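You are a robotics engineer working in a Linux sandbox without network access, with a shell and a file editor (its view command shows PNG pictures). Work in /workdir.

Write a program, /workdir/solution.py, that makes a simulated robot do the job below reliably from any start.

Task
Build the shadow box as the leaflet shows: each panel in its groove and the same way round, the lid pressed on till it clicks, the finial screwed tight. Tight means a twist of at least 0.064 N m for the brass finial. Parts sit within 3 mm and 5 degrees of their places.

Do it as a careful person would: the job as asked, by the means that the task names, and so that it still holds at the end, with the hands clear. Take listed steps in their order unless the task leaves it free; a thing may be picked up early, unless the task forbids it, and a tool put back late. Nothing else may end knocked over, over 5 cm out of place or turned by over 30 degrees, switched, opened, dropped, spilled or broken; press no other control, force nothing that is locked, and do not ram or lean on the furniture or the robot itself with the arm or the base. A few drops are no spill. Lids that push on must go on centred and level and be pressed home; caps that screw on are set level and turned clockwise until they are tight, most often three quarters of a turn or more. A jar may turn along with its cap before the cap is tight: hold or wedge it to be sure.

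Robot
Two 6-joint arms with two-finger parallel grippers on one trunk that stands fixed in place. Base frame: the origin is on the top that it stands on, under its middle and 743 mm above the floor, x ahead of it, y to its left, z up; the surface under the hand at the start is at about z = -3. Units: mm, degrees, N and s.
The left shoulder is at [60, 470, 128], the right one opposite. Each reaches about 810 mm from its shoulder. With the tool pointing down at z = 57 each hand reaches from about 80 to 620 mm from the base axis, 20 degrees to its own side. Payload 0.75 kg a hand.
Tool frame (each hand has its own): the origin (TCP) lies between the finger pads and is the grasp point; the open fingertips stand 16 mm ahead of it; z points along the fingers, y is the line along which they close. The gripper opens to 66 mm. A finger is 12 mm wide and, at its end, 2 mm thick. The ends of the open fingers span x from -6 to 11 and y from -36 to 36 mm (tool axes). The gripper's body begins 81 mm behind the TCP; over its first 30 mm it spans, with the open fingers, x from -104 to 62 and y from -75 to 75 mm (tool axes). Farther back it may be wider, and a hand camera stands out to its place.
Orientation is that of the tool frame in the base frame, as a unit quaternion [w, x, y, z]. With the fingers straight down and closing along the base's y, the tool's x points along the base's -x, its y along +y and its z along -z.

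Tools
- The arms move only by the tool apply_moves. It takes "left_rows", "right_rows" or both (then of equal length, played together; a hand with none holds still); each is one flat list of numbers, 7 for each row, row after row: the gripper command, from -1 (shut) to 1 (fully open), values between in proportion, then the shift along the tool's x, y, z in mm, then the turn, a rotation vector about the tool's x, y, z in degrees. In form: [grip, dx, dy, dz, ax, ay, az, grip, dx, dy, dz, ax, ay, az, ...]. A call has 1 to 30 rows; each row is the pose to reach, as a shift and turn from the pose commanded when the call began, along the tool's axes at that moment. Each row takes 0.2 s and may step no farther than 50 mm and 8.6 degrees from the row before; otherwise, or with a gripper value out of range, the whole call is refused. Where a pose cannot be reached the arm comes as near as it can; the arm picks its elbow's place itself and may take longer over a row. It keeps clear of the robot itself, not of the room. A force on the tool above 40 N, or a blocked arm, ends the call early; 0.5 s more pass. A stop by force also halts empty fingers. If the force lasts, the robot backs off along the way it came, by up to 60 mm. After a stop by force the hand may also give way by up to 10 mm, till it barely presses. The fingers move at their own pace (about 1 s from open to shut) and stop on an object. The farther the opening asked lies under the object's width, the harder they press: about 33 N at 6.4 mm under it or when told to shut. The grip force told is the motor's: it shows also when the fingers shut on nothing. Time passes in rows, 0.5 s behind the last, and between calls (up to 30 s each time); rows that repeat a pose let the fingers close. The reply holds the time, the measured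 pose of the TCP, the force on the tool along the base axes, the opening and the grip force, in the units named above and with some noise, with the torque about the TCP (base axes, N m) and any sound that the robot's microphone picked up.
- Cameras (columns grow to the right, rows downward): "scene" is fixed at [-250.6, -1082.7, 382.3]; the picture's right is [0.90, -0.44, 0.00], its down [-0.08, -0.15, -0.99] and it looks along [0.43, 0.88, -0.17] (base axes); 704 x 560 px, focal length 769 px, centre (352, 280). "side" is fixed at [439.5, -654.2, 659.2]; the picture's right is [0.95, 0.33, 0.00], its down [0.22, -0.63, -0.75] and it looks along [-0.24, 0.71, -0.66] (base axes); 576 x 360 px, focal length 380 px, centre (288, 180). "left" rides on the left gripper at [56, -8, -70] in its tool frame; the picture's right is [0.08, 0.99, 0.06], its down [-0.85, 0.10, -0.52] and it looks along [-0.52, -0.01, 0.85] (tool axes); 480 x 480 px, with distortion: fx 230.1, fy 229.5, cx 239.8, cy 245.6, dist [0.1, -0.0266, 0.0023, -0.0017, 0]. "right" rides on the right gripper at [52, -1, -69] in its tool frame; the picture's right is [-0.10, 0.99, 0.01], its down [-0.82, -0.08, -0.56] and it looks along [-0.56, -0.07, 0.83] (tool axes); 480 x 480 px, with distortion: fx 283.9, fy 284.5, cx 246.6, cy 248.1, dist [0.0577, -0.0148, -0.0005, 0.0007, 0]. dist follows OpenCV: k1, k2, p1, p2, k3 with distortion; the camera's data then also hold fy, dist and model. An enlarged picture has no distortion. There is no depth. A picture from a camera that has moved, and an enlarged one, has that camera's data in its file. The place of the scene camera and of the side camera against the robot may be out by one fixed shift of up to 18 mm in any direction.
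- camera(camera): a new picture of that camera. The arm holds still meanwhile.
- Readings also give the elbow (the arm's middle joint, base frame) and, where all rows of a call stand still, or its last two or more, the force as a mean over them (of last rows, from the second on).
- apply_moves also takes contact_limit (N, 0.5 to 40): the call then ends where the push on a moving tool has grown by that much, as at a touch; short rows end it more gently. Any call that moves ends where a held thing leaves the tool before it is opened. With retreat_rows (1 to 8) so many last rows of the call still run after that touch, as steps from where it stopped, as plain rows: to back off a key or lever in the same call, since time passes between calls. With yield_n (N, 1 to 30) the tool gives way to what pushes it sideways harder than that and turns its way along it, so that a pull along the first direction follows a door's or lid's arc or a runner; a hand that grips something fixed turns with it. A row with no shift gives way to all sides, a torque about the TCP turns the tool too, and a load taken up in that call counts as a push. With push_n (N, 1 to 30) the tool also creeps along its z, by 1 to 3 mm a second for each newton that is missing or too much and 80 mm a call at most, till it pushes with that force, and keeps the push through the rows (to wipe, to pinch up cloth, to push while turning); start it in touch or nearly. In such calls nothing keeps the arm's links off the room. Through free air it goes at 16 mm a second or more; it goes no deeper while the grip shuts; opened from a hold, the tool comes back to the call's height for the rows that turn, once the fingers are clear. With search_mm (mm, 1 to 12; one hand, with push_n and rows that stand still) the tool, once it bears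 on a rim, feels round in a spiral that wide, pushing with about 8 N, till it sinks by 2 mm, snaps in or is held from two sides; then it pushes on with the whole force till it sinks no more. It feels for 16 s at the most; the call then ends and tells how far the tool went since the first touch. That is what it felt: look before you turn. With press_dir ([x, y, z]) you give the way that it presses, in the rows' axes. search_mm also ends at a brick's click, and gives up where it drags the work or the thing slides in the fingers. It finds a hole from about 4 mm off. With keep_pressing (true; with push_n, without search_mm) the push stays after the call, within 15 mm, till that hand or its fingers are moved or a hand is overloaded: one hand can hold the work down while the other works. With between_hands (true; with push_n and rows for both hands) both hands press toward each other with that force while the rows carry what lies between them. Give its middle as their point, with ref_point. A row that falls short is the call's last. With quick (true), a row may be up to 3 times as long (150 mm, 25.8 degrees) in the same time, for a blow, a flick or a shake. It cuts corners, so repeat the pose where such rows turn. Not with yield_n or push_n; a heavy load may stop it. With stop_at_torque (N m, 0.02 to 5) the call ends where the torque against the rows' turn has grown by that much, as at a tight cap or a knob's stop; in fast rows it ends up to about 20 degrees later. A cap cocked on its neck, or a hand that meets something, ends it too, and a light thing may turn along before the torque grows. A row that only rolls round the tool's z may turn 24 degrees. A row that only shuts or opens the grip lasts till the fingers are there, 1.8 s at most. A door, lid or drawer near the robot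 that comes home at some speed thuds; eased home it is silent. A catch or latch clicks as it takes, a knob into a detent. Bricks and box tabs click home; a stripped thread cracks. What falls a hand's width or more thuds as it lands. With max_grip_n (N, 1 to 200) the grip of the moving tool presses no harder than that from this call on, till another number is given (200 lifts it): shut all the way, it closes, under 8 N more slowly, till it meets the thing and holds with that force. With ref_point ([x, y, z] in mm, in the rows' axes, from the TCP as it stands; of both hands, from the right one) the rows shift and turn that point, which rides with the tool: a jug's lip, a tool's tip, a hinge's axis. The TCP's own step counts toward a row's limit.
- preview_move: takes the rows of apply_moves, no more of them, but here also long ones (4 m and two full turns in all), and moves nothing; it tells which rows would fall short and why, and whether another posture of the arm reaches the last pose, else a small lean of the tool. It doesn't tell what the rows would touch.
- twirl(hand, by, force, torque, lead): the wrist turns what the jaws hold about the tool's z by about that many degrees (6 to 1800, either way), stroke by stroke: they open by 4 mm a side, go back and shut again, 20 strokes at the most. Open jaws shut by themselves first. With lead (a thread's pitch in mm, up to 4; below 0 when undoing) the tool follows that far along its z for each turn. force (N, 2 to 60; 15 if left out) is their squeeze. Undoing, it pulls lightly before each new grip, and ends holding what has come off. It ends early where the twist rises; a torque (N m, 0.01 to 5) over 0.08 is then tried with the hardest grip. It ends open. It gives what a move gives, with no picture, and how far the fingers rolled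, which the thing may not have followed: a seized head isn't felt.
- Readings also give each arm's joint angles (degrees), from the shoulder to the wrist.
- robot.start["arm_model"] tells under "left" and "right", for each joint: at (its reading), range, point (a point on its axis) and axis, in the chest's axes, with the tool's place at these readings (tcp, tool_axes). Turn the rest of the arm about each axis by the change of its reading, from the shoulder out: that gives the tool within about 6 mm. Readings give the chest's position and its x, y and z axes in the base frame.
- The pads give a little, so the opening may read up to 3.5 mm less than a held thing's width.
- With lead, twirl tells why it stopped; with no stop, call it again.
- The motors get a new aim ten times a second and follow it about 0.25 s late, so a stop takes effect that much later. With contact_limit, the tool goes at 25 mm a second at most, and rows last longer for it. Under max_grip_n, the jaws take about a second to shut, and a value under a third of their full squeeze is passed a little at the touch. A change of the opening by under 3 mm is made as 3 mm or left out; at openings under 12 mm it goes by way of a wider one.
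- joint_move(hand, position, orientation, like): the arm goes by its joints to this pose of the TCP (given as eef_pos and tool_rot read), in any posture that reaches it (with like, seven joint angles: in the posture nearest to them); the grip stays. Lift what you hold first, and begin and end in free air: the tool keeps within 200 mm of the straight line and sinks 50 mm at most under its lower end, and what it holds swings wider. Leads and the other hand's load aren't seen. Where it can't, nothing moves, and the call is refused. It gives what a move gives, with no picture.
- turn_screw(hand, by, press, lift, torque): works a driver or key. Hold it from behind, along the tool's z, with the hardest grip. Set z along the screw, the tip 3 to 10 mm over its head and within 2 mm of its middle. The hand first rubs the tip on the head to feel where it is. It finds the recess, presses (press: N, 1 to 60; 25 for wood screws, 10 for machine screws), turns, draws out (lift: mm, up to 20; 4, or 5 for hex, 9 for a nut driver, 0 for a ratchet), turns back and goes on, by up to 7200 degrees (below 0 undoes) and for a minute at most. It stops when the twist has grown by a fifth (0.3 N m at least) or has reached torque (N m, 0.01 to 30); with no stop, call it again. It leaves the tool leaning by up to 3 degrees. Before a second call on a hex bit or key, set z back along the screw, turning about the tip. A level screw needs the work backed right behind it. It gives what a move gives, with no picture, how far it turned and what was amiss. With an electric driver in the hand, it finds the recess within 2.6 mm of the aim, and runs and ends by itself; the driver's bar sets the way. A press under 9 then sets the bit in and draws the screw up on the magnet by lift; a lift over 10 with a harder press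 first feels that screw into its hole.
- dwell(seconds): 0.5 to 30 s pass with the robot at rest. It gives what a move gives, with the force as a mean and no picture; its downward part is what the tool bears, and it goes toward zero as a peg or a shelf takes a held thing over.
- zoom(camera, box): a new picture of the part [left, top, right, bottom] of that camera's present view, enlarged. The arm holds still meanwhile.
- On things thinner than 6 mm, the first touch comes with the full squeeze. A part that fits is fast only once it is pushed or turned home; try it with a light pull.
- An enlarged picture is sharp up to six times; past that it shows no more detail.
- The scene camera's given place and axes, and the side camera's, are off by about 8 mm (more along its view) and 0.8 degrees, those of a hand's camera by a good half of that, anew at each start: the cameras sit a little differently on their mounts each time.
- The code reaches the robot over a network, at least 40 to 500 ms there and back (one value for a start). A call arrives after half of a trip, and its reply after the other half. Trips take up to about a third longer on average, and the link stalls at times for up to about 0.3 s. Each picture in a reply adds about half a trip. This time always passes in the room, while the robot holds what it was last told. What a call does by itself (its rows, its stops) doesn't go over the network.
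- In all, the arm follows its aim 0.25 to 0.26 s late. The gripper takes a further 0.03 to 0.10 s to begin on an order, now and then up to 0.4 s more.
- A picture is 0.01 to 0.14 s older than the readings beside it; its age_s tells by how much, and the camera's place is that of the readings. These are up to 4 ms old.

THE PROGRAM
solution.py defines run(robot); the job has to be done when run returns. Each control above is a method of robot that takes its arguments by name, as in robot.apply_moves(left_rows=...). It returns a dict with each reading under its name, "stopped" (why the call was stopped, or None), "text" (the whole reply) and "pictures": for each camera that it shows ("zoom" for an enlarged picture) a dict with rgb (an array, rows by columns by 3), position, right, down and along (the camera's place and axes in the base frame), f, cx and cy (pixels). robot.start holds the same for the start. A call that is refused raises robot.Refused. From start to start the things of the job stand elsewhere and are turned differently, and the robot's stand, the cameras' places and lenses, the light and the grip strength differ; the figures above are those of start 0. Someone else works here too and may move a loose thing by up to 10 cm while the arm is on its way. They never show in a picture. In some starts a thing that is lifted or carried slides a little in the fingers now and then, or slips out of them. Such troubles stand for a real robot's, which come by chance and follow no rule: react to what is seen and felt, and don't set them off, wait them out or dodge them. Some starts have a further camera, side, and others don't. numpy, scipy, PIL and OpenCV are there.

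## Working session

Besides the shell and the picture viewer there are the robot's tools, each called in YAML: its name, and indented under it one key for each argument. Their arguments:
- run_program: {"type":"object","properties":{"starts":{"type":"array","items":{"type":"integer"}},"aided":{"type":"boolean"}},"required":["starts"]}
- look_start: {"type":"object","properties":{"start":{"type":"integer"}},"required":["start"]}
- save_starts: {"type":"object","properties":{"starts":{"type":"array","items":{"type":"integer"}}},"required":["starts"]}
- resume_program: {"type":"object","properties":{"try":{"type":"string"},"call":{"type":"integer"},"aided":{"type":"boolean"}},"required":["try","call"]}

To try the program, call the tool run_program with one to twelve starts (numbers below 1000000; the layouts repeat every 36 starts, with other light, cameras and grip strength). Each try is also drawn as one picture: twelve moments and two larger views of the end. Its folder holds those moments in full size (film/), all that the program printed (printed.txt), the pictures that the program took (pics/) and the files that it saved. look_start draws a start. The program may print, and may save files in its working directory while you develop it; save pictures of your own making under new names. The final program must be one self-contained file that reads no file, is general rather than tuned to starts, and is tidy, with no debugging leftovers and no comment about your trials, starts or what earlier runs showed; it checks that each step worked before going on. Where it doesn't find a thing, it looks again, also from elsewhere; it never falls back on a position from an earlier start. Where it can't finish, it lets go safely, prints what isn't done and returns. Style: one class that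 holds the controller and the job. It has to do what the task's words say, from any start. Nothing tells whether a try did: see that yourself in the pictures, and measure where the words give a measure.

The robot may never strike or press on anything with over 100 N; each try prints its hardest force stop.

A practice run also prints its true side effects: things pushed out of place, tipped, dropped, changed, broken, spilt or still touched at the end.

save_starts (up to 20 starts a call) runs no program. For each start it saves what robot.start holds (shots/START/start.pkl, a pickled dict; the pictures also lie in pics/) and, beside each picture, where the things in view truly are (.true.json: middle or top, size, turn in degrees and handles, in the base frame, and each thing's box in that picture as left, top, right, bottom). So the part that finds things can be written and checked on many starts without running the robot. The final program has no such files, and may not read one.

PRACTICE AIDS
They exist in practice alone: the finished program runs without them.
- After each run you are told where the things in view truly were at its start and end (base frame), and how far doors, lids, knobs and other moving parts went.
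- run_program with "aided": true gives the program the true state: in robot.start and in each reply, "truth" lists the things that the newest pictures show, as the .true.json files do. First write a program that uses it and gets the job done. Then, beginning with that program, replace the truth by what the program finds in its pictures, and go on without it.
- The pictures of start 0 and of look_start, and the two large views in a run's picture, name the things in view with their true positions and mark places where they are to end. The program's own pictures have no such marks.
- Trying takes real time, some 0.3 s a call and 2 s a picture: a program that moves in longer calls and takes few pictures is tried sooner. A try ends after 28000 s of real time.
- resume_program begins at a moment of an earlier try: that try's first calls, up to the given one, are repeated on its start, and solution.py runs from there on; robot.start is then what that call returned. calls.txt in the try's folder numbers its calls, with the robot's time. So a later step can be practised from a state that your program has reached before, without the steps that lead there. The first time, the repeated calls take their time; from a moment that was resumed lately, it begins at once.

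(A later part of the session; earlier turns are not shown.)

```bash
cd /workdir && cat src/d_estimate.py
```

```text
# ---------------------------------------------------------------------------------------- the job


class ShadowBoxBuilder:
    """The controller and the job. A step that fails raises RuntimeError and is tried again."""

    # Unknown in each arm: six joint offsets, the give of two wrist joints, the twist of the camera's mount.
    ARM_SPREAD = np.r_[[2.0] * 6, 0.5, 0.5, [3.0] * 3, [0.008] * 3]
    ARM_USUAL = np.r_[[0.0] * 6, 0.7, 0.7, [0.0] * 6]
    # The kit's scale and the table's height come first.
    SPREAD = np.r_[0.05, 6.0, ARM_SPREAD, ARM_SPREAD]
    USUAL = np.r_[1.0, -3.0, ARM_USUAL, ARM_USUAL]

    def __init__(self, robot):
        self.robot, self.readings = robot, robot.start
        self.random = np.random.default_rng(0)
        self.at_rest, self.clicks, self.attempt = False, 0, 0
        self.twists = [0.05]  # what the wrist reads while the finial runs freely
        self.arms = []
        for index, (name, side) in enumerate(SIDES.items()):
            arm = Record(name=name, side=side, shoulder=np.array([60.3, 470 * side, 128.1]), opening=66.0, tone=None,
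                         errors=slice(2 + 14 * index, 16 + 14 * index), way=np.zeros(6), trim=np.eye(4),
                         adrift=True, at_work=False)
            picture = robot.start['pictures'][name]
            camera = shift(*picture['position'])
            camera[:3, :3] = Rotation.from_matrix(np.c_[picture['right'], picture['down'], picture['along']]).as_matrix()
            arm.command = self.read_tool(arm)
            arm.mount = inv(arm.command) @ camera
            arm.aim = solve_joints(arm.shoulder, arm.command)
            self.arms.append(arm)
        self.case = self.new_thing('case', case_shape(), rough=4, flat=True, mistakable=[rz(180)])
        self.leaflet = self.new_thing('leaflet', leaflet_shape(), flat=True, scaled=False, least=0.55)
        self.leaflet.middle *= 0.3  # its lower part is what the cameras mostly see
        self.boards = [self.new_thing(name + ' board', [solid(box(both(95), both(105), (0, 16)), OAK)], flat=True,
                                      mistakable=[rz(90), shift(y=20), shift(y=-20)], least=0.55)
                       for name in SIDES]
        self.panels = [self.new_thing(name, shape, bounds=PANELS['sky panel'][0].corners, least=0.5)
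                       for name, shape in PANELS.items()]
        self.pane = self.panels[-1]
        self.lid = self.new_thing('lid', lid_shape())
        self.finial = self.new_thing('finial', finial_shape(), least=0.6)
        self.things = [self.case, self.leaflet, *self.boards, *self.panels, self.lid, self.finial]
        self.forget()

    def forget(self):
        """Begins all estimates anew."""
        self.unknowns, self.covariance = self.USUAL.copy(), np.diag(self.SPREAD ** 2)
        self.spots, self.sightings, self.survey = [], [], []
        self.unexplored = [solid(box((-100, 700), both(450), (0, 115))), solid(box((410, 700), both(450), (0, 270)))]
        for thing in self.things:
            thing.spot = None

    @staticmethod
    def new_thing(name, solids, rough=None, bounds=None, flat=False, scaled=True, mistakable=(), least=0.68):
        """Its first few solids (rough) make its outline. A flat thing stands level on the table.

        It can be mistaken for itself in some other poses, and counts as seen when a least share of its edges shows.
        Its spot is the estimate of its pose; once it is built in, it has a seat in the case's frame.
        """
        corners = np.vstack([part.corners for part in solids]) if bounds is None else bounds
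        low, high = corners.min(0), corners.max(0)
        hull = solid(corners[ConvexHull(corners).vertices])
        return Record(name=name, solids=solids, rough=solids[:rough], hull=hull, middle=(low + high) / 2,
                      skin=wire([hull], 25), radius=norm(high - low) / 2,
                      flat=flat, scaled=scaled, mistakable=mistakable, least=least, spot=None, seat=None,
                      last=[], fell=False)

    # ------------------------------------------------------------------------------------ estimates

    @property
    def scale(self):
        return self.unknowns[0]

    @property
    def table(self):
        return self.unknowns[1]

    def other(self, arm):
        return self.arms[arm is self.arms[0]]

    def read_tool(self, arm):
        pose = shift(*self.readings[arm.name + '_eef_pos'])
        pose[:3, :3] = Rotation.from_quat(np.roll(self.readings[arm.name + '_tool_rot'], -1)).as_matrix()
        return pose

    def read_joints(self):
        return {arm.name: solve_joints(arm.shoulder, self.read_tool(arm)) for arm in self.arms}

    def joint_errors(self, arm, torques):
        errors = self.unknowns[arm.errors]
        return errors[:6] + np.r_[0, 0, 0, errors[6:8], 0] * torques

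    def posture(self, arm, read=None):
        """Where an arm truly is at some joint readings, by default the present ones."""
        q = (read or self.read_joints())[arm.name]
        torques = weight_torques(links(arm.shoulder, q))
        q = q + self.joint_errors(arm, torques)
        frames = links(arm.shoulder, q)
        return Record(q=q, frames=frames, torques=torques, tool=frames[5],
                      camera=frames[5] @ nudge(arm.mount, self.unknowns[arm.errors][8:]))

    def size(self, thing):
        return self.scale if thing.scaled else 1.0

    def where(self, thing):
        spot = thing.spot
        if not spot:
            return self.on(self.case, *thing.seat)
        return self.posture(spot.holder).tool @ spot.pose if spot.holder else spot.pose

    def known(self, but=()):
        """The things whose places are known."""
        return [t for t in self.things if (t.spot or t.seat and self.case.spot) and not any(t is other for other in but)]

    def placing(self, thing, pose=None):
        """Takes a thing's nominal coordinates to the base frame."""
        return (self.where(thing) if pose is None else pose) * np.r_[[self.size(thing)] * 3, 1]

    def middle(self, thing):
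        return apply(self.placing(thing), thing.middle)

    def suppose(self, thing, pose, mm, degrees, holder=None):
        """Begins a new estimate of a thing's pose. In a hand, its spreads lie along the tool's axes."""
        spread = np.r_[np.ones(3) * mm, np.radians(np.ones(3) * degrees)]
        level = thing.flat and not holder
        if level:
            pose = shift(*pose[:2, 3], self.table) @ rz(heading(pose))
            spread[2:5] = 0.1, 0.001, 0.001
        if holder:
            pose = inv(self.posture(holder).tool) @ pose
        thing.spot = Record(pose=pose, supposed=pose, spread=spread, holder=holder, level=level,
                            scaled=thing.scaled, index=None)

    def lose(self, thing):
        """Gives up a thing's estimate, and notes where to look for it first."""
        if thing.spot:
            thing.last, thing.spot = [np.r_[self.middle(thing)[:2], 30]] * 2, None

    def expectation(self, arm, read, spot):
        """A spot's pose, the camera's pose, and how the one moves against the other with the unknowns."""
        watching = self.posture(arm, read)
        postures, parent = [(arm, watching, -1)], np.eye(4)
        if spot.holder:
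            postures.append((spot.holder, self.posture(spot.holder, read), 1))
            parent = postures[1][1].tool
        pose, eye, tool_axes = parent @ spot.pose, watching.camera[:3, 3], watching.tool[:3, :3]
        jacobian = np.zeros((6, len(self.unknowns) + 6))
        for limb, posture, sign in postures:
            turns = sign * np.radians(swing(*joint_axes(posture.frames), pose[:3, 3]))
            jacobian[:, limb.errors][:, :8] += np.c_[turns, (turns * posture.torques)[:, 3:5]]
        jacobian[:3, arm.errors][:, 8:11] = -tool_axes
        jacobian[:, arm.errors][:, 11:] = -swing(tool_axes.T, eye, pose[:3, 3])
        jacobian[:3, 0] = spot.scaled * (eye - pose[:3, 3]) / self.scale
        jacobian[:3, -6:-3] = jacobian[3:, -3:] = parent[:3, :3]
        return pose, watching.camera, jacobian

    def uncertainty(self, spot):
        """The covariance of the unknowns and of one spot."""
        count = len(self.unknowns)
        if spot.index is None:
            return block_diag(self.covariance[:count, :count], np.diag(spot.spread ** 2))
        index = np.r_[:count, spot.index]
        return self.covariance[np.ix_(index, index)]

    def adjust(self, rounds=2):
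        """Least squares over all sightings, for the unknowns and the poses of all spots."""
        count = len(self.unknowns)
        for _ in range(rounds):
            weights = np.concatenate([self.SPREAD] + [spot.spread for spot in self.spots]) ** -2.0
            normal = np.diag(weights)
            pull = weights * np.concatenate([self.USUAL - self.unknowns] + [twist(s.supposed, s.pose) for s in self.spots])
            for spot in self.spots:
                if spot.level:
                    z = spot.index.start + 2
                    pull[z] = weights[z] * (self.table - spot.pose[2, 3])
                    pull[1] -= pull[z]
                    normal[1, 1] += weights[z]
                    normal[1, z] = normal[z, 1] = -weights[z]
            for sighting in self.sightings:
                pose, camera, jacobian = self.expectation(sighting.arm, sighting.read, sighting.spot)
                index, seen = np.r_[:count, sighting.spot.index], sighting.seen.copy()
                seen[:3, 3] *= self.scale if sighting.spot.scaled else 1
                miss = twist(camera @ seen, pose) + sighting.rest
                sighting.misfit = miss @ sighting.weight @ miss
                weight = sighting.weight / (1 + sighting.settled * sighting.misfit / 30)
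                sighting.settled = True
                normal[np.ix_(index, index)] += jacobian.T @ weight @ jacobian
                pull[index] += jacobian.T @ weight @ miss
            self.covariance = inv(normal)
            step = self.covariance @ pull
            self.unknowns += step[:count]
            for spot in self.spots:
                spot.pose = nudge(spot.pose, step[spot.index])

    # ------------------------------------------------------------------------------------ seeing

    def make_view(self, arm, picture):
        return Record(arm=arm, read=self.read_joints(), pose=self.posture(arm).camera, f=picture['f'],
                      centre=np.array([picture['cx'], picture['cy']]) - 0.5, features=colour_features(picture['rgb']),
                      openings={name: round(self.readings[name + '_opening']) for name in SIDES})

    @staticmethod
    def balance(view):
        """Takes the table's colour out of a view, at the view's own exposure."""
        view.features -= view.arm.tone
        sample = view.features[::6, ::6].reshape(-1, 3)
        grey = sample[(norm(sample[:, 1:], axis=1) < 0.06) & (sample[:, 0] > -0.7), 0]
        view.features[..., 0] -= np.median(np.r_[grey, np.zeros(100)])
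        return view

    def screens(self, view, thing):
        """All that might hide a thing in a view."""
        hands = [(finger_shape(view.openings[arm.name]) + HAND_BODY * (arm is not view.arm),
                  self.posture(arm, view.read).tool) for arm in self.arms]
        return hands + [(t.rough, self.placing(t)) for t in self.known([thing])]

    def fit(self, view, thing, turned=np.eye(4), tries=8):
        """The best fit of a thing in a view, within what is known of its pose."""
        expected, view.pose, jacobian = self.expectation(view.arm, view.read, thing.spot)
        covariance = jacobian @ self.uncertainty(thing.spot) @ jacobian.T + np.diag([0.3] * 3 + [2e-5] * 3)
        expected, others, size = expected @ turned, self.screens(view, thing), self.size(thing)
        distance = norm(apply(expected, thing.middle) - view.pose[:3, 3])
        doubt = np.sqrt(np.linalg.eigvalsh(view.pose[:3, :2].T @ covariance[:3, :3] @ view.pose[:3, :2])[-1]) / distance
        coarse = shrink(view, int(np.clip(view.f * min(doubt / 3, thing.radius / distance / 50), 1, 4)))
        maps, best = paint_maps(coarse, thing.rough), None
        for attempt in range(tries):
            pose = nudge(expected, (attempt > 1) * self.random.multivariate_normal(np.zeros(6), covariance))
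            if attempt:
                pixel = project(coarse, apply(pose, thing.middle))[0]
                step = best_shift(coarse, maps, thing.rough, self.placing(thing, pose),
                                  int(np.clip(3 * doubt * coarse.f, 2, 100)), others)[1]
                axis = np.cross(*unit(sight_lines(coarse, np.array([pixel, pixel + step]))))
                pose = nudge(view.pose, np.r_[0, 0, 0, axis]) @ inv(view.pose) @ pose
            if doubt * view.f > 6:
                pose = fit_edges(coarse, thing.rough, size, pose, expected, covariance, others, (9, 7, 6, 5, 4, 3, 2)).pose
            fit = fit_edges(view, thing.solids, size, pose, expected, covariance, others, (4, 3, 2, 1.5, 1, 1))
            fit.support -= twist(fit.pose, expected) @ np.linalg.solve(covariance, twist(fit.pose, expected))
            if best is None or fit.support > best.support:
                best = fit
            if best.share > 0.8 or not best.count:
                break
        return best

    def see(self, view, thing):
        """Fits a thing in a view and, if enough of its edges are there, takes that into the estimate."""
        fit = self.fit(view, thing)
        if fit.share < thing.least:
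            return False
        if thing.spot.index is None:
            thing.spot.index = slice(len(self.covariance), len(self.covariance) + 6)
            self.spots.append(thing.spot)
        seen = inv(view.pose) @ fit.pose
        seen[:3, 3] /= self.size(thing)
        line = fit.pose[:3, 3] - view.pose[:3, 3]
        slack = np.c_[np.diag([0.15] * 3 + [0.15 / thing.radius] * 3), np.r_[line * 0.15 / thing.radius, 0, 0, 0],
                      0.0008 * swing(np.eye(3), 0, line)]
        self.sightings.append(Record(arm=view.arm, read=view.read, spot=thing.spot, seen=seen, rest=fit.rest,
                                     weight=inv(2 * fit.scatter + slack @ slack.T), settled=False))
        self.adjust()
        return True

    def candidates(self, thing, views, attitudes, allowed):
        """The likeliest poses at which a thing's colours show in some views, wherever allowed(x, y) holds."""
        voted, mapped = [], []
        for view in views:
            view.pose = self.posture(view.arm, view.read).camera
            coarse = shrink(view, max(1, round(view.f * thing.radius / view.pose[2, 3] / 70)))
            maps = paint_maps(coarse, thing.rough)
            mapped.append((coarse, maps))
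            pixels = np.c_[tuple(grid(*[np.arange(16, len(coarse.features), 32)] * 2))]
            pixels = pixels[ndimage.maximum_filter(maps[thing.rough[0].paint], 32)[tuple(pixels.T[::-1])] > 0.5]
            for attitude, pixel in itertools.product(shift(z=self.table) @ attitudes, pixels):
                pose = self.drop_onto(coarse, pixel, thing, attitude)
                if allowed(*pose[:2, 3]):
                    vote, step = best_shift(coarse, maps, thing.rough, self.placing(thing, pose), 20)
                    voted.append((vote, self.drop_onto(coarse, pixel + step, thing, attitude)))
        poses, lever = [], np.repeat([1, thing.radius], 3)
        for _, pose in sorted(voted, key=lambda entry: -entry[0]):
            if len(poses) < 60 and all(norm(twist(pose, old) * lever) > 4 + 0.1 * thing.radius for old in poses):
                poses.append(pose)
        votes = [[best_shift(*entry, thing.rough, self.placing(thing, pose), 6)[0] for entry in mapped] for pose in poses]
        best = np.argsort([-sum(row) for row in votes])[:int(6 + 400 / thing.radius)]
        return [(poses[i], views[np.argmax(votes[i])]) for i in best]

    def locate(self, thing, views, candidates):
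        """Seeks a thing in some views, beginning from candidates (a pose and a view). Tells whether it was found."""
        scored = []
        for pose, view in candidates:
            self.suppose(thing, pose, 4 + 0.07 * thing.radius, (5, 5, 6 + 150 / thing.radius))
            fit = self.fit(view, thing, tries=4)
            self.suppose(thing, fit.pose, 3, 2)
            if fit.share > 0.45 and all(norm(twist(fit.pose, old) * np.repeat([1, 50], 3)) > 3 for _, old in scored):
                scored += [(sum(self.fit(v, thing, change, 3).support for v in views), fit.pose @ change)
                           for change in (np.eye(4), *thing.mistakable)]
        support, pose = max(scored + [(0, None)], key=lambda entry: entry[0])
        if support > 40 + 0.4 * thing.radius:
            self.suppose(thing, pose, 3, 3)
            best, *others = sorted(views, key=lambda v: -self.fit(v, thing, tries=2).support)
            if self.see(best, thing):
                thing.spot.spread[:2] *= 10
                self.adjust()
                for view in others:
                    self.see(view, thing)
                return True
        thing.spot = None
        return False

    def drop_onto(self, view, pixel, thing, attitude):
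        """A pose, slid level till the thing's middle shows at a pixel."""
        middle, eye = apply(self.placing(thing, attitude), thing.middle), view.pose[:3, 3]
        line = sight_lines(view, pixel[None])[0]
        return shift(*(eye + line * (middle[2] - eye[2]) / min(line[2], -1e-3) - middle)[:2]) @ attitude

    def sort_panels(self, views, panels):
        """Tells which slot each of some panels stands in. views has some for each board."""
        for panel in panels:
            self.lose(panel)
        scores = {}
        for number, (board, seen_in) in enumerate(zip(self.boards, views)):
            for y, panel, yaw in itertools.product(set(np.ravel(SLOT_ROWS)), panels, (0, 180)):
                self.suppose_in_slot(panel, (board, y, yaw), 0.3, 0.2)
                scores[number, y, panel.name, yaw] = sum(self.fit(view, panel, tries=1).support for view in seen_in)
                panel.spot = None
        choices = []
        for rows in itertools.product(SLOT_ROWS, repeat=2):
            slots = [(number, y) for number, row in enumerate(rows) for y in row]
            table = np.array([[[scores[(*slot, p.name, yaw)] for yaw in (0, 180)] for slot in slots] for p in panels])
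            pairs = list(zip(*linear_sum_assignment(-table.max(2))))
            choices.append((sum(table[pair].max() for pair in pairs),
                            [(self.boards[slots[j][0]], slots[j][1], 180 * table[i, j].argmax()) for i, j in pairs]))
        for panel, slot in zip(panels, max(choices, key=lambda choice: choice[0])[1]):
            self.suppose_in_slot(panel, slot)

    def suppose_in_slot(self, panel, slot, mm=1.5, degrees=1.0):
        board, y, yaw = panel.slot = slot
        self.suppose(panel, self.on(board, 0, y, PANEL_TOP_IN_SLOT) @ rz(yaw), mm, degrees)

    def on(self, thing, x=0.0, y=0.0, z=0.0):
        """A thing's frame, shifted by nominal lengths."""
        return self.where(thing) @ shift(x * self.scale, y * self.scale, z * self.scale)
```

```bash
cd /workdir && cat src/h_top.py && cat dev/tail.py dev/x_drops.py dev/drop.py
```

```text
    # ------------------------------------------------------------------------------------ the lid

    def take_lid(self):
        """Lifts the lid by the middle of its gable."""
        lid = self.lid
        arm = self.nearest_arm(self.middle(lid))
        tilt, flip = grid((0, -12, 12, -24, 24), (0, 180))
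        grasps = shift(z=27 * self.scale) @ ry(tilt) @ rz(flip) @ DOWN @ shift(-2, 0, -8)
        tools = self.where(lid) @ grasps
        gaps = np.min([self.ease(arm, poses, [lid]) for poses in (tools, tools @ shift(z=-80), shift(z=60) @ tools)], 0)
        cost = 3 * np.maximum(12 - gaps, 0) + np.abs(tilt) + np.abs(solve_joints(arm.shoulder, tools)[:, 5]) / 60
        self.pick(arm, lid, grasps[cost.argmin()], 12, 34, 60)

    def fit_lid(self):
        """Sets the lid over the case's rim and presses harder and harder till it clicks."""
        case, lid = self.case, self.lid
        if not self.holder(lid):
            self.take_lid()
        arm = self.holder(lid)
        watcher = self.other(arm)
        seats = self.on(case, z=CASE_TOP) @ rz([0, 180])
        flip = rz(180 * np.abs(solve_joints(arm.shoulder, self.tool_for(lid, seats))[:, 5]).argmin())

        def over(height):
            return self.tool_for(lid, self.on(case, z=LID_SEAT + height) @ flip)

        self.travel(arm, over(27))
        self.renew(case, lid)
        for yaw in -35, 35:
            self.measure(self.watch(watcher, 115, yaw, 22, 250, 125), lid, case)
        self.hover(arm, over(11), 35, (0.6, 0.6, 1.5, 0.25))
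        self.clicks = 0
        self.slide(arm, over(-1), pace=3)
        for force in 8, 16, 23, 29, 34:
            self.bear_down(arm, force)
            self.dbg('pressed', self.lid_gap(), np.array(self.readings[arm.name + '_wrist_force']))
            if self.clicks:
                break
            if self.lid_gap() > 5:
                raise RuntimeError('the lid did not go over the rim')
        else:
            raise RuntimeError('the lid does not click')
        lid.seat = 0, 0, LID_SEAT

    def lid_gap(self):
        """How far the lid's highest corner is over its seat."""
        corners = apply(self.placing(self.lid), box(both(CASE_OUTER), both(CASE_DEPTH), [0]))
        return corners[:, 2].max() - self.on(self.case, z=LID_SEAT)[2, 3]

    def check_lid(self):
        """Lets go of the lid, and looks whether it is down all round."""
        arm = self.closest_hand(self.lid)
        if self.held(arm):
            self.relax(arm)
            self.let_go(arm, 30)
        self.renew(self.case, self.lid)
        self.measure(self.watch(self.other(arm), 100, 35 * arm.side, 22, 250, 125), self.lid, self.case)
        self.dbg('seat', self.lid_gap())
        if self.lid_gap() > 3:
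            raise RuntimeError('the lid is not down all round')

    # ------------------------------------------------------------------------------------ the finial

    def stand_finial(self):
        """Takes the lying finial with the hand leaning toward its point, and sets it down leaning the other way.

        Where the hand has no room to lean enough, the finial is only laid down where it has.
        """
        finial = self.finial
        arm = self.nearest_arm(self.middle(finial))
        self.park(self.other(arm))
        self.grip(arm, 34)
        pose = self.where(finial)
        self.suppose(finial, shift(*pose[:3, 3]) @ rz(heading(pose @ ry(-90))) @ ry(lean(pose)), 1, 1)

        def holds(slant, flip, sideways=0):
            return rz(sideways) @ ry(-slant) @ rz(flip) @ DOWN @ shift(-4, 0, -8.5)

        def roomy(tools):
            gaps = [self.ease(arm, poses, [finial]) - need for poses, need in (
                (tools, 0), (tools @ shift(z=-25), 13), (tools @ shift(z=-80), 18), (shift(z=45) @ tools, 18))]
            return np.min(gaps + [38 - lean(tools @ DOWN)], 0)

        slant, flip, sideways = grid(np.arange(30, 121, 6), (0, 180), (0, -10, 10))
        grasps = holds(slant, flip, sideways)
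        best = np.argmin(np.maximum(slant, 50) + np.abs(sideways) + 20 * np.maximum(-roomy(self.where(finial) @ grasps), 0)
                         + 0.1 * lean(self.where(finial) @ grasps @ DOWN))
        tilt = slant[best] - 35 if slant[best] < 62 else 90
        height = self.scale * (FINIAL_FOOT * np.cos(np.radians(tilt)) + FINIAL_RADIUS * abs(np.sin(np.radians(tilt))))
        x, y, yaw = grid(np.arange(100, 451, 25), arm.side * np.arange(130, 481, 25), np.arange(0, 360, 30))
        places = shift(x, y, self.table + height) @ rz(yaw)
        afterwards = holds(0, 0) if tilt < 90 else ry(90) @ holds(54, 0)
        cost = (20 * np.maximum(-np.minimum(roomy(places @ ry(tilt) @ grasps[best]), roomy(places @ afterwards)), 0)
                + np.maximum(70 - self.room(places[:, :3, 3], [finial]), 0)
                + np.abs(norm(places[:, :2, 3] - arm.shoulder[:2], axis=1) - 320) / 10
                + np.abs(solve_joints(arm.shoulder, places @ ry(tilt) @ grasps[best])[:, 3]) / 10)
        place = places[cost.argmin()] @ ry(tilt)
        self.dbg('plan', slant[best], flip[best], sideways[best], roomy(self.where(finial) @ grasps)[best], place[:3, 3], cost.min())
        self.pick(arm, finial, grasps[best], 2 * FINIAL_RADIUS, 34, 45)
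        self.set_down(arm, place)
        self.find(finial)

    def take_finial(self):
        """Stands the finial up, and lifts it from above by its barrel."""
        finial = self.finial
        for _ in range(4):
            if lean(self.where(finial)) > 15:
                self.stand_finial()
        if lean(self.where(finial)) > 15:
            raise RuntimeError('the finial does not stand')
        arm = self.nearest_arm(self.middle(finial))
        self.suppose(finial, shift(*self.where(finial)[:3, 3]), 1, 0.1)
        grasps = rz(np.arange(0, 360, 20)) @ DOWN @ shift(z=-10)
        tools = self.where(finial) @ grasps
        cost = np.abs(solve_joints(arm.shoulder, tools)[:, 5]) / 60 + sum(
            np.maximum(20 - self.ease(arm, tools @ shift(z=-back), [finial]), 0) for back in (0, 20, 80))
        self.pick(arm, finial, grasps[cost.argmin()], 2 * FINIAL_RADIUS, 34, 45)

    def over_stud(self, arm, height):
        """The upright tool at a height over the gable, rolled back as far as a stroke begins."""
        tool = shift(z=height) @ shift(*self.on(self.lid, z=GABLE_TOP)[:3, 3]) @ DOWN
        return tool @ rz(-STROKE - solve_joints(arm.shoulder, tool)[5])

    def fit_finial(self):
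        """Sets the finial on the stud."""
        lid, finial = self.lid, self.finial
        if not self.holder(finial):
            self.take_finial()
        arm = self.holder(finial)
        watcher = self.other(arm)

        def over(height):
            return self.over_stud(arm, height) @ shift(*-apply(finial.spot.pose, (0, 0, -FINIAL_FOOT * self.scale)))

        self.travel(arm, over(25))
        self.renew(finial, lid)
        for yaw in -35, 35:
            self.measure(self.watch(watcher, CASE_TOP + 45, yaw * arm.side, 20, 220, 70), lid, finial)
        self.hover(arm, over(9), 18, (0.5, 0.5, 1.5, 9))
        self.dbg('mark', self.finial_foot())
        self.slide(arm, over(2), pace=2)
        self.bear_down(arm, 6)
        self.dbg('low', self.finial_foot())
        self.renew(finial, lid)
        self.measure(self.snap(watcher, self.on(lid, z=45)[:3, 3], 50), lid, finial)
        self.dbg('mark', self.finial_foot())
        if (np.abs(self.finial_foot()) > (3, 3, 5.4 * self.scale)).any():
            raise RuntimeError('the finial did not go onto the stud')
        finial.seat = 0, 0, LID_SEAT + GABLE_TOP + FINIAL_FOOT

    def finial_foot(self):
        """Where the finial's foot is, from the foot of the stud."""
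        return (inv(self.on(self.lid, z=GABLE_TOP)) @ self.on(self.finial, z=-FINIAL_FOOT))[:3, 3]

    def stroke(self, arm):
        """Turns the finial as far as the wrist goes, and tells whether it is tight.

        The hand presses the box onto the table meanwhile, so that it can't turn along.
        """
        tight = False
        while not tight and arm.aim[5] < STROKE - 10:
            self.bear_down(arm, 9)
            try:
                self.twists.append(self.roll(arm, min(107, STROKE - arm.aim[5]), stop_at_torque=1.5 * TIGHT))
                self.dbg('rolled', self.twists[-1], np.array(self.readings[arm.name + '_wrist_force']), self.posture(arm).tool[:3, 3])
                if self.twists[-1] < np.median(self.twists) + 0.75 * TIGHT:
                    continue
            except RuntimeError as stop:
                if 'torque' not in str(stop):
                    raise
                self.bear_down(arm, 9)
            # A stop springs back a little, so the last degrees are turned one by one.
            extra = [0, 0]
            while not tight and len(extra) < 14:
                extra.append(self.roll(arm, 1.2) - np.median(self.twists))
                tight = np.mean(extra[-3:]) > 1.5 * TIGHT
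            self.dbg('snug', np.array(extra) * 100, np.array(self.readings[arm.name + '_wrist_force']))
        self.relax(arm)
        return tight

    def screw_finial(self):
        """Turns the finial till it is tight, with the fingers centred on it anew for each stroke."""
        lid = self.lid
        arm = self.closest_hand(lid)
        watcher = self.other(arm)
        if not self.held(arm):
            self.grip(arm, 34)
            self.travel(arm, self.over_stud(arm, 70))
            self.renew(lid)
            for yaw in -35, 35:
                self.measure(self.watch(watcher, CASE_TOP + 45, yaw * arm.side, 20, 220, 100), lid)
        for _ in range(12):
            if not self.held(arm):
                self.roll(arm, -STROKE - arm.aim[5], 24)
                self.renew(lid)
                self.measure(self.snap(watcher, self.on(lid, z=30)[:3, 3], 100), lid)
                self.hover(arm, self.over_stud(arm, 20.5) @ shift(-1), 10, (0.6, 0.8, 1.5, 9))
                if self.grip(arm, 0) < 13:
                    raise RuntimeError('the finial is not between the fingers')
            tight = self.stroke(arm)
            self.let_go(arm, 34, 55 if tight else 10)
            if tight:
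                return
        raise RuntimeError('the finial does not get tight')

    def check_finial(self):
        """Looks whether the finial is down on the gable."""
        lid, finial = self.lid, self.finial
        watcher = self.other(self.closest_hand(lid))
        self.renew(lid)
        self.suppose(finial, self.on(lid, z=GABLE_TOP + FINIAL_FOOT), 2, 2)
        self.measure(self.watch(watcher, CASE_TOP + 45, -35 * watcher.side, 20, 220, 70), lid, finial)
        self.dbg('seat', self.finial_foot())
        if self.finial_foot()[2] > 2.5:
            raise RuntimeError('the finial is not down on the gable')



# ======== dev tail
import pickle, time, os, sys, traceback
np.set_printoptions(suppress=True,precision=1,linewidth=220)
cv2.setNumThreads(1)
class Rec:
    def __init__(s,r): s.r=r; s.start=r.start; s.Refused=r.Refused; s.f=open('rec.pkl','wb'); pickle.dump(r.start,s.f); s.n=0; s.last=r.start
    def __getattr__(s,name):
        def f(**kw):
            try: out=getattr(s.r,name)(**kw)
            except s.Refused as e: pickle.dump((name,kw,str(e)),s.f); raise
            s.n+=1; o=dict(out); o['pictures']={k:{**p,'rgb':cv2.imencode('.png',p['rgb'])[1]} for k,p in (out.get('pictures') or {}).items()}
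            pickle.dump((name,kw,o),s.f); s.f.flush(); s.last=out; return out
        return f
class Dev(ShadowBoxBuilder):
    nv=0; draw_all=False; out='.'
    def dbg(s,*a):
        print(f"[{s.robot.n} t{s.readings['t']:.0f}]",*[np.array2string(x.ravel()) if isinstance(x,np.ndarray) else f'{x:.2f}' if isinstance(x,float) else x for x in a],file=s.log,flush=True)
        if a[0]=='mark': s.save()
    def save(s):
        pickle.dump(({k:v for k,v in s.__dict__.items() if k not in('robot','log','survey','lastfit','out')},None,s.robot.start),open(f'{s.out}/state{s.robot.n}.pkl','wb'))
    def make_view(s,arm,p):
        v=super().make_view(arm,p); v.rgb=p['rgb']; s.nv+=1; v.id=s.robot.n
        for t in s.robot.last.get('truth') or []: s.truth[t['name']]=t
        return v
    def fit(s,*a,**k):
        s.lastfit=super().fit(*a,**k); return s.lastfit
    def overlay(s,v,t,pose,tag=''):
        im=v.rgb[:,:,::-1].copy(); P=s.placing(t,pose); c=visible_edges(v,t.solids,P,s.screens(v,t),6)
        for p,bd in zip(project(v,apply(P,c.points))[0],c.border): cv2.circle(im,tuple((p*8).astype(int).tolist()),7,(255,0,255) if bd else (255,0,0),-1,cv2.LINE_AA,3)
        cv2.imwrite(f'{s.out}/o{v.id:03d}_{t.name.split()[0]}{tag}.jpg',im)
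    def see(s,v,t):
        before=s.expectation(v.arm,v.read,t.spot)[0]; ok=super().see(v,t); f=s.lastfit
        s.dbg('  see' if ok else '  MISS',v.id,v.arm.name[0],t.name,f.share,f.count,twist(s.expectation(v.arm,v.read,t.spot)[0],before)*[1,1,1,57,57,57],*(['misfit',s.sightings[-1].misfit] if ok else []))
        if s.draw_all or not ok: s.overlay(v,t,f.pose,'' if ok else '_x')
        if f.share>.5:
            u=np.random.default_rng(1).integers(0,480,(3000,2)); d,p,_=cast(v,u*1.,[(t.solids,s.placing(t,f.pose))]); k=(p>=0)&(d<cast(v,u*1.,s.screens(v,t))[0])
            pickle.dump((t.name,v.id,f.share,p[k][:40],v.features[u[k,1],u[k,0]][:40]),open(s.out+'/col.pkl','ab'))
        if t.spot.holder and 'pane' in t.name:
            X,Z=np.meshgrid(np.arange(-75,75,.25),np.arange(5,-105,-.25)); u=project(v,apply(s.placing(t,f.pose),np.stack([X,0*X,Z],-1)))[0]
            cv2.imwrite(f'{s.out}/r{v.id:03d}_{t.name.split()[0]}.jpg',cv2.remap(v.rgb[:,:,::-1],u.astype(np.float32),None,cv2.INTER_CUBIC))
        return ok
    def miss(s,*a):
        m=super().miss(*a); s.trims.append(m); return m
    trims=[]
    def approach(s,*a,**k):
        s.trims=[]; r=super().approach(*a,**k); s.dbg('  approach',*s.trims); return r
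    def hover(s,*a,**k):
        s.trims=[]; r=super().hover(*a,**k); s.dbg('  hover',*s.trims); return r
    def call(s,control,arm,**kw):
        try: super().call(control,arm,**kw)
        finally:
            x=[l for l in s.readings.get('text','').split('\n') if l and not l.startswith(('t:','head','left_','right_','chest','left joints','right joints','stops so'))]
            if x: s.dbg('  TEXT',x)
    def grip(s,arm,o):
        r=super().grip(arm,o)
        if o==0: s.dbg('  grip',r)
        return r
    def locate_panel(s,p,V):
        ok=super().locate_panel(p,V); t=s.truth.get(p.name,{})
        s.dbg('located',*([s.middle(p),lean(s.where(p))] if ok else [ok]),'true',t.get('centre'),t.get('tilt')); return ok
def traced(name):
    f=getattr(ShadowBoxBuilder,name)
    def g(s,*a,**k):
        s.dbg('>',name,*[x.name for x in a if hasattr(x,'name')],'cpu',int(time.process_time()),'scale',f'{s.scale:.4f}')
        if name in ('place_case','fit_panel','fit_lid','fit_finial','recover'): s.save()
        try: return f(s,*a,**k)
        except RuntimeError as e: s.dbg('FAIL',name,str(e)); raise
    setattr(Dev,name,g)
for n in 'calibrate find_parts check_lid check_finial clear_hands find find_panels pick place_case fit_panel fit_lid fit_finial stand_finial screw_finial recover drag examine hand_over take_panel'.split():
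    if hasattr(ShadowBoxBuilder,n): traced(n)
def run(robot):
    B=Dev(Rec(robot)); B.log=open('log.txt','w'); B.truth={}
    try: B.run()
    except RuntimeError as e: print('ERR',e)
    finally: B.dbg('END cpu',int(time.process_time()))
def resumed(robot,path):
    D,_,st=pickle.load(open(path,'rb')); R=Rec(robot); R.start=st; B=Dev(R); B.__dict__.update(D); B.log=open('log.txt','w'); B.at_rest=False
    R.n=int(path.split('state')[-1][:-4]); return B
def tr(s,*names):
    r=s.robot.camera(camera='scene')
    for t in r.get('truth') or []:
        if any(n in t['name'] for n in names): print('   TRUE',t['name'],t['centre'],t['yaw'],t['tilt'],t['foot_top_z'])
def st(s,arm,tag):
    print(tag,s.robot.n,'tip',apply(s.posture(arm).tool,(4.4,0,15)),'F',s.readings[arm.name+'_wrist_force'],'open',s.readings[arm.name+'_opening'])

# ======== dev: lets panels fall at random moments
DROPS={}
_send=ShadowBoxBuilder.send
def dropping(s,arm,poses,**o):
    t=s.held(arm)
    if t is None or t.name not in DROPS or arm.opening: return _send(s,arm,poses,**o)
    k=DROPS[t.name]
    if k>=len(poses):
        DROPS[t.name]-=len(poses); return _send(s,arm,poses,**o)
    del DROPS[t.name]
    batch=poses[np.minimum(np.arange(k+2),len(poses)-1)]; 
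    if len(batch)>28: _send(s,arm,batch[:-20]); batch=batch[-20:]
    steps=inv(arm.command)@batch; g=np.full(len(batch),-1.); g[-2:]=-.7
    rows=np.c_[g,steps[:,:3,3],Rotation.from_matrix(steps[:,:3,:3]).as_rotvec(degrees=True)]
    s.robot.apply_moves(**{arm.name+'_rows':rows.ravel().tolist()}); arm.command=batch[-1]
    s.readings=s.robot.apply_moves(**{arm.name+'_rows':[-1.,0,0,0,0,0,0]*2}); s.at_rest=False
    q=solve_joints(arm.shoulder,arm.command); arm.aim=2*q-s.order(arm,q); arm.trim=np.eye(4)
    s.dbg('DROP',t.name,s.middle(t),s.readings[arm.name+'_opening'])
    if s.readings[arm.name+'_opening']>.5: raise RuntimeError('dev: caught again')
    raise RuntimeError('dev drop')
def plan_drops(robot):
    g=np.random.default_rng(int(abs(sum(robot.start['left_wrist_force'])*1000+robot.start['left_eef_pos'][0]*10)))
    for n in PANELS: DROPS[n]=int(g.integers(6,13) if g.random()<.4 else g.integers(13,42))
Dev.send=dropping
def run(robot):
    s=Dev(Rec(robot)); s.log=open('log.txt','w'); s.truth={}; plan_drops(robot)
    import builtins; pr=builtins.print
    globals()['print']=lambda *a,**k: None if not k and 'dev drop' in str(a) else pr(*a,**k)
    s.run()

# ======== dev: lets panels fall at random moments
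DROPS={}
_send=ShadowBoxBuilder.send
def dropping(s,arm,poses,**o):
    t=s.held(arm)
    if t is None or t.name not in DROPS or arm.opening: return _send(s,arm,poses,**o)
    k=DROPS[t.name]
    if k>=len(poses):
        DROPS[t.name]-=len(poses); return _send(s,arm,poses,**o)
    del DROPS[t.name]
    batch=poses[np.minimum(np.arange(k+2),len(poses)-1)]; 
    if len(batch)>28: _send(s,arm,batch[:-20]); batch=batch[-20:]
    steps=inv(arm.command)@batch; g=np.full(len(batch),-1.); g[-2:]=-.7
    rows=np.c_[g,steps[:,:3,3],Rotation.from_matrix(steps[:,:3,:3]).as_rotvec(degrees=True)]
    s.robot.apply_moves(**{arm.name+'_rows':rows.ravel().tolist()}); arm.command=batch[-1]
    s.readings=s.robot.apply_moves(**{arm.name+'_rows':[-1.,0,0,0,0,0,0]*2}); s.at_rest=False
    q=solve_joints(arm.shoulder,arm.command); arm.aim=2*q-s.order(arm,q); arm.trim=np.eye(4)
    s.dbg('DROP',t.name,s.middle(t),s.readings[arm.name+'_opening'])
    if s.readings[arm.name+'_opening']>.5: raise RuntimeError('dev: caught again')
    raise RuntimeError('dev drop')
def plan_drops(robot):
    g=np.random.default_rng(int(abs(sum(robot.start['left_wrist_force'])*1000+robot.start['left_eef_pos'][0]*10)))
    for n in PANELS: DROPS[n]=int(g.integers(6,13) if g.random()<.4 else g.integers(13,42))
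Dev.send=dropping
```

```bash
cd /workdir && cat v/h.py; ./py v/h.py 042 | cut -c1-200 | head -50; cat dev/pic.py; ls runs | tail -15
```

```text
import glob,re,numpy as np,sys
good=[]
for f in sorted(glob.glob(f'/workdir/runs/{sys.argv[1]}_*/log.txt')):
    sh=[]
    for l in open(f):
        m=re.search(r'^\[(\d+).*(see|MISS) \d+ . (\w+) pane\w* ([\d.]+) (\d+)',l)
        if m: sh=[s for s in sh if s[0]==m[1]]+[(m[1],m[3],float(m[4]),int(m[5]))]
        m=re.search(r'located \[(.*?)\] ([\d.]+) true \[(.*)\] (\d+)',l)
        if m:
            d=np.linalg.norm(np.array(m[1].split(),float)-np.array(m[3].split(','),float))
            if d>9: print(f[-11:-8],sh[0][:2],round(d),[s[2:] for s in sh])
            else: good.append((sorted(s[2] for s in sh)[-2:],sh[0][1]))
print(len(good),sorted(good)[:8])
169 ('333', 'clear') 501 [(0.98, 56), (0.91, 54), (0.92, 43)]
170 ('326', 'hills') 141 [(0.62, 251), (0.33, 130), (0.3, 225)]
170 ('380', 'hills') 199 [(0.89, 185), (0.66, 66), (0.62, 58)]
170 ('423', 'hills') 198 [(0.54, 239), (0.47, 226), (0.26, 98)]
170 ('468', 'hills') 178 [(0.6, 395), (0.49, 342), (0.85, 88)]
170 ('523', 'hills') 208 [(0.75, 160), (0.52, 135), (0.49, 110)]
171 ('392', 'clear') 135 [(0.82, 149), (0.32, 147), (0.37, 139)]
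173 ('368', 'clear') 240 [(0.95, 79), (0.58, 96), (0.4, 81)]
173 ('619', 'clear') 199 [(0.9, 159), (0.48, 150), (0.46, 116)]
173 ('725', 'clear') 204 [(0.55, 191), (0.53, 187), (0.82, 57)]
173 ('836', 'clear') 183 [(0.74, 175), (0.92, 133), (0.88, 145)]
173 ('939', 'clear') 186 [(0.87, 209), (0.83, 89), (0.94, 136)]
173 ('1010', 'stag') 19 [(0.77, 516), (0.17, 529), (0.21, 406)]
173 ('1090', 'clear') 15 [(0.85, 113), (0.86, 100), (0.51, 154)]
173 ('1196', 'clear') 185 [(0.79, 195), (0.67, 112), (0.85, 144)]
173 ('1249', 'clear') 181 [(0.82, 155), (0.68, 118), (0.74, 73)]
173 ('1285', 'clear') 171 [(0.8, 170), (0.71, 159), (0.83, 72)]
173 ('1339', 'clear') 177 [(0.91, 199), (0.99, 101), (0.89, 173)]
173 ('1372', 'clear') 179 [(0.81, 206), (0.79, 133), (0.89, 125)]
176 ('520', 'clear') 27 [(0.7, 212), (0.07, 42), (0.21, 141)]
178 ('698', 'clear') 107 [(0.68, 210), (0.69, 192), (0.96, 184)]
178 ('926', 'clear') 182 [(0.81, 222), (0.62, 195), (0.04, 202)]
46 [([0.66, 0.99], 'clear'), ([0.69, 0.97], 'clear'), ([0.73, 0.83], 'stag'), ([0.78, 0.81], 'village'), ([0.79, 0.85], 'stag'), ([0.8, 0.86], 'stag'), ([0.8, 0.87], 'village'), ([0.8, 0.99], 'sky')]
"pic.py out cols size RUN:call ..."
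import sys; from rec import *; from sheet import sheet
ims=[];L={}
for a in sys.argv[4:]:
    r,cs=a.split(':')
    if r not in L: L[r]=load(r)[1]
    for c in cs.split(','):
        o=L[r][int(c)-1][2]; ims.append((r[-3:]+':'+c,cv2.imdecode(o['pictures']['zoom']['rgb'],1)[:,:,::-1]))
sheet([i for _,i in ims],sys.argv[1],int(sys.argv[2]),(int(sys.argv[3]),)*2,[l for l,_ in ims])
040_start149
041_start149
042_start168
042_start169
042_start170
042_start171
042_start172
042_start173
042_start174
042_start175
042_start176
042_start177
042_start178
042_start179
043_start174
```

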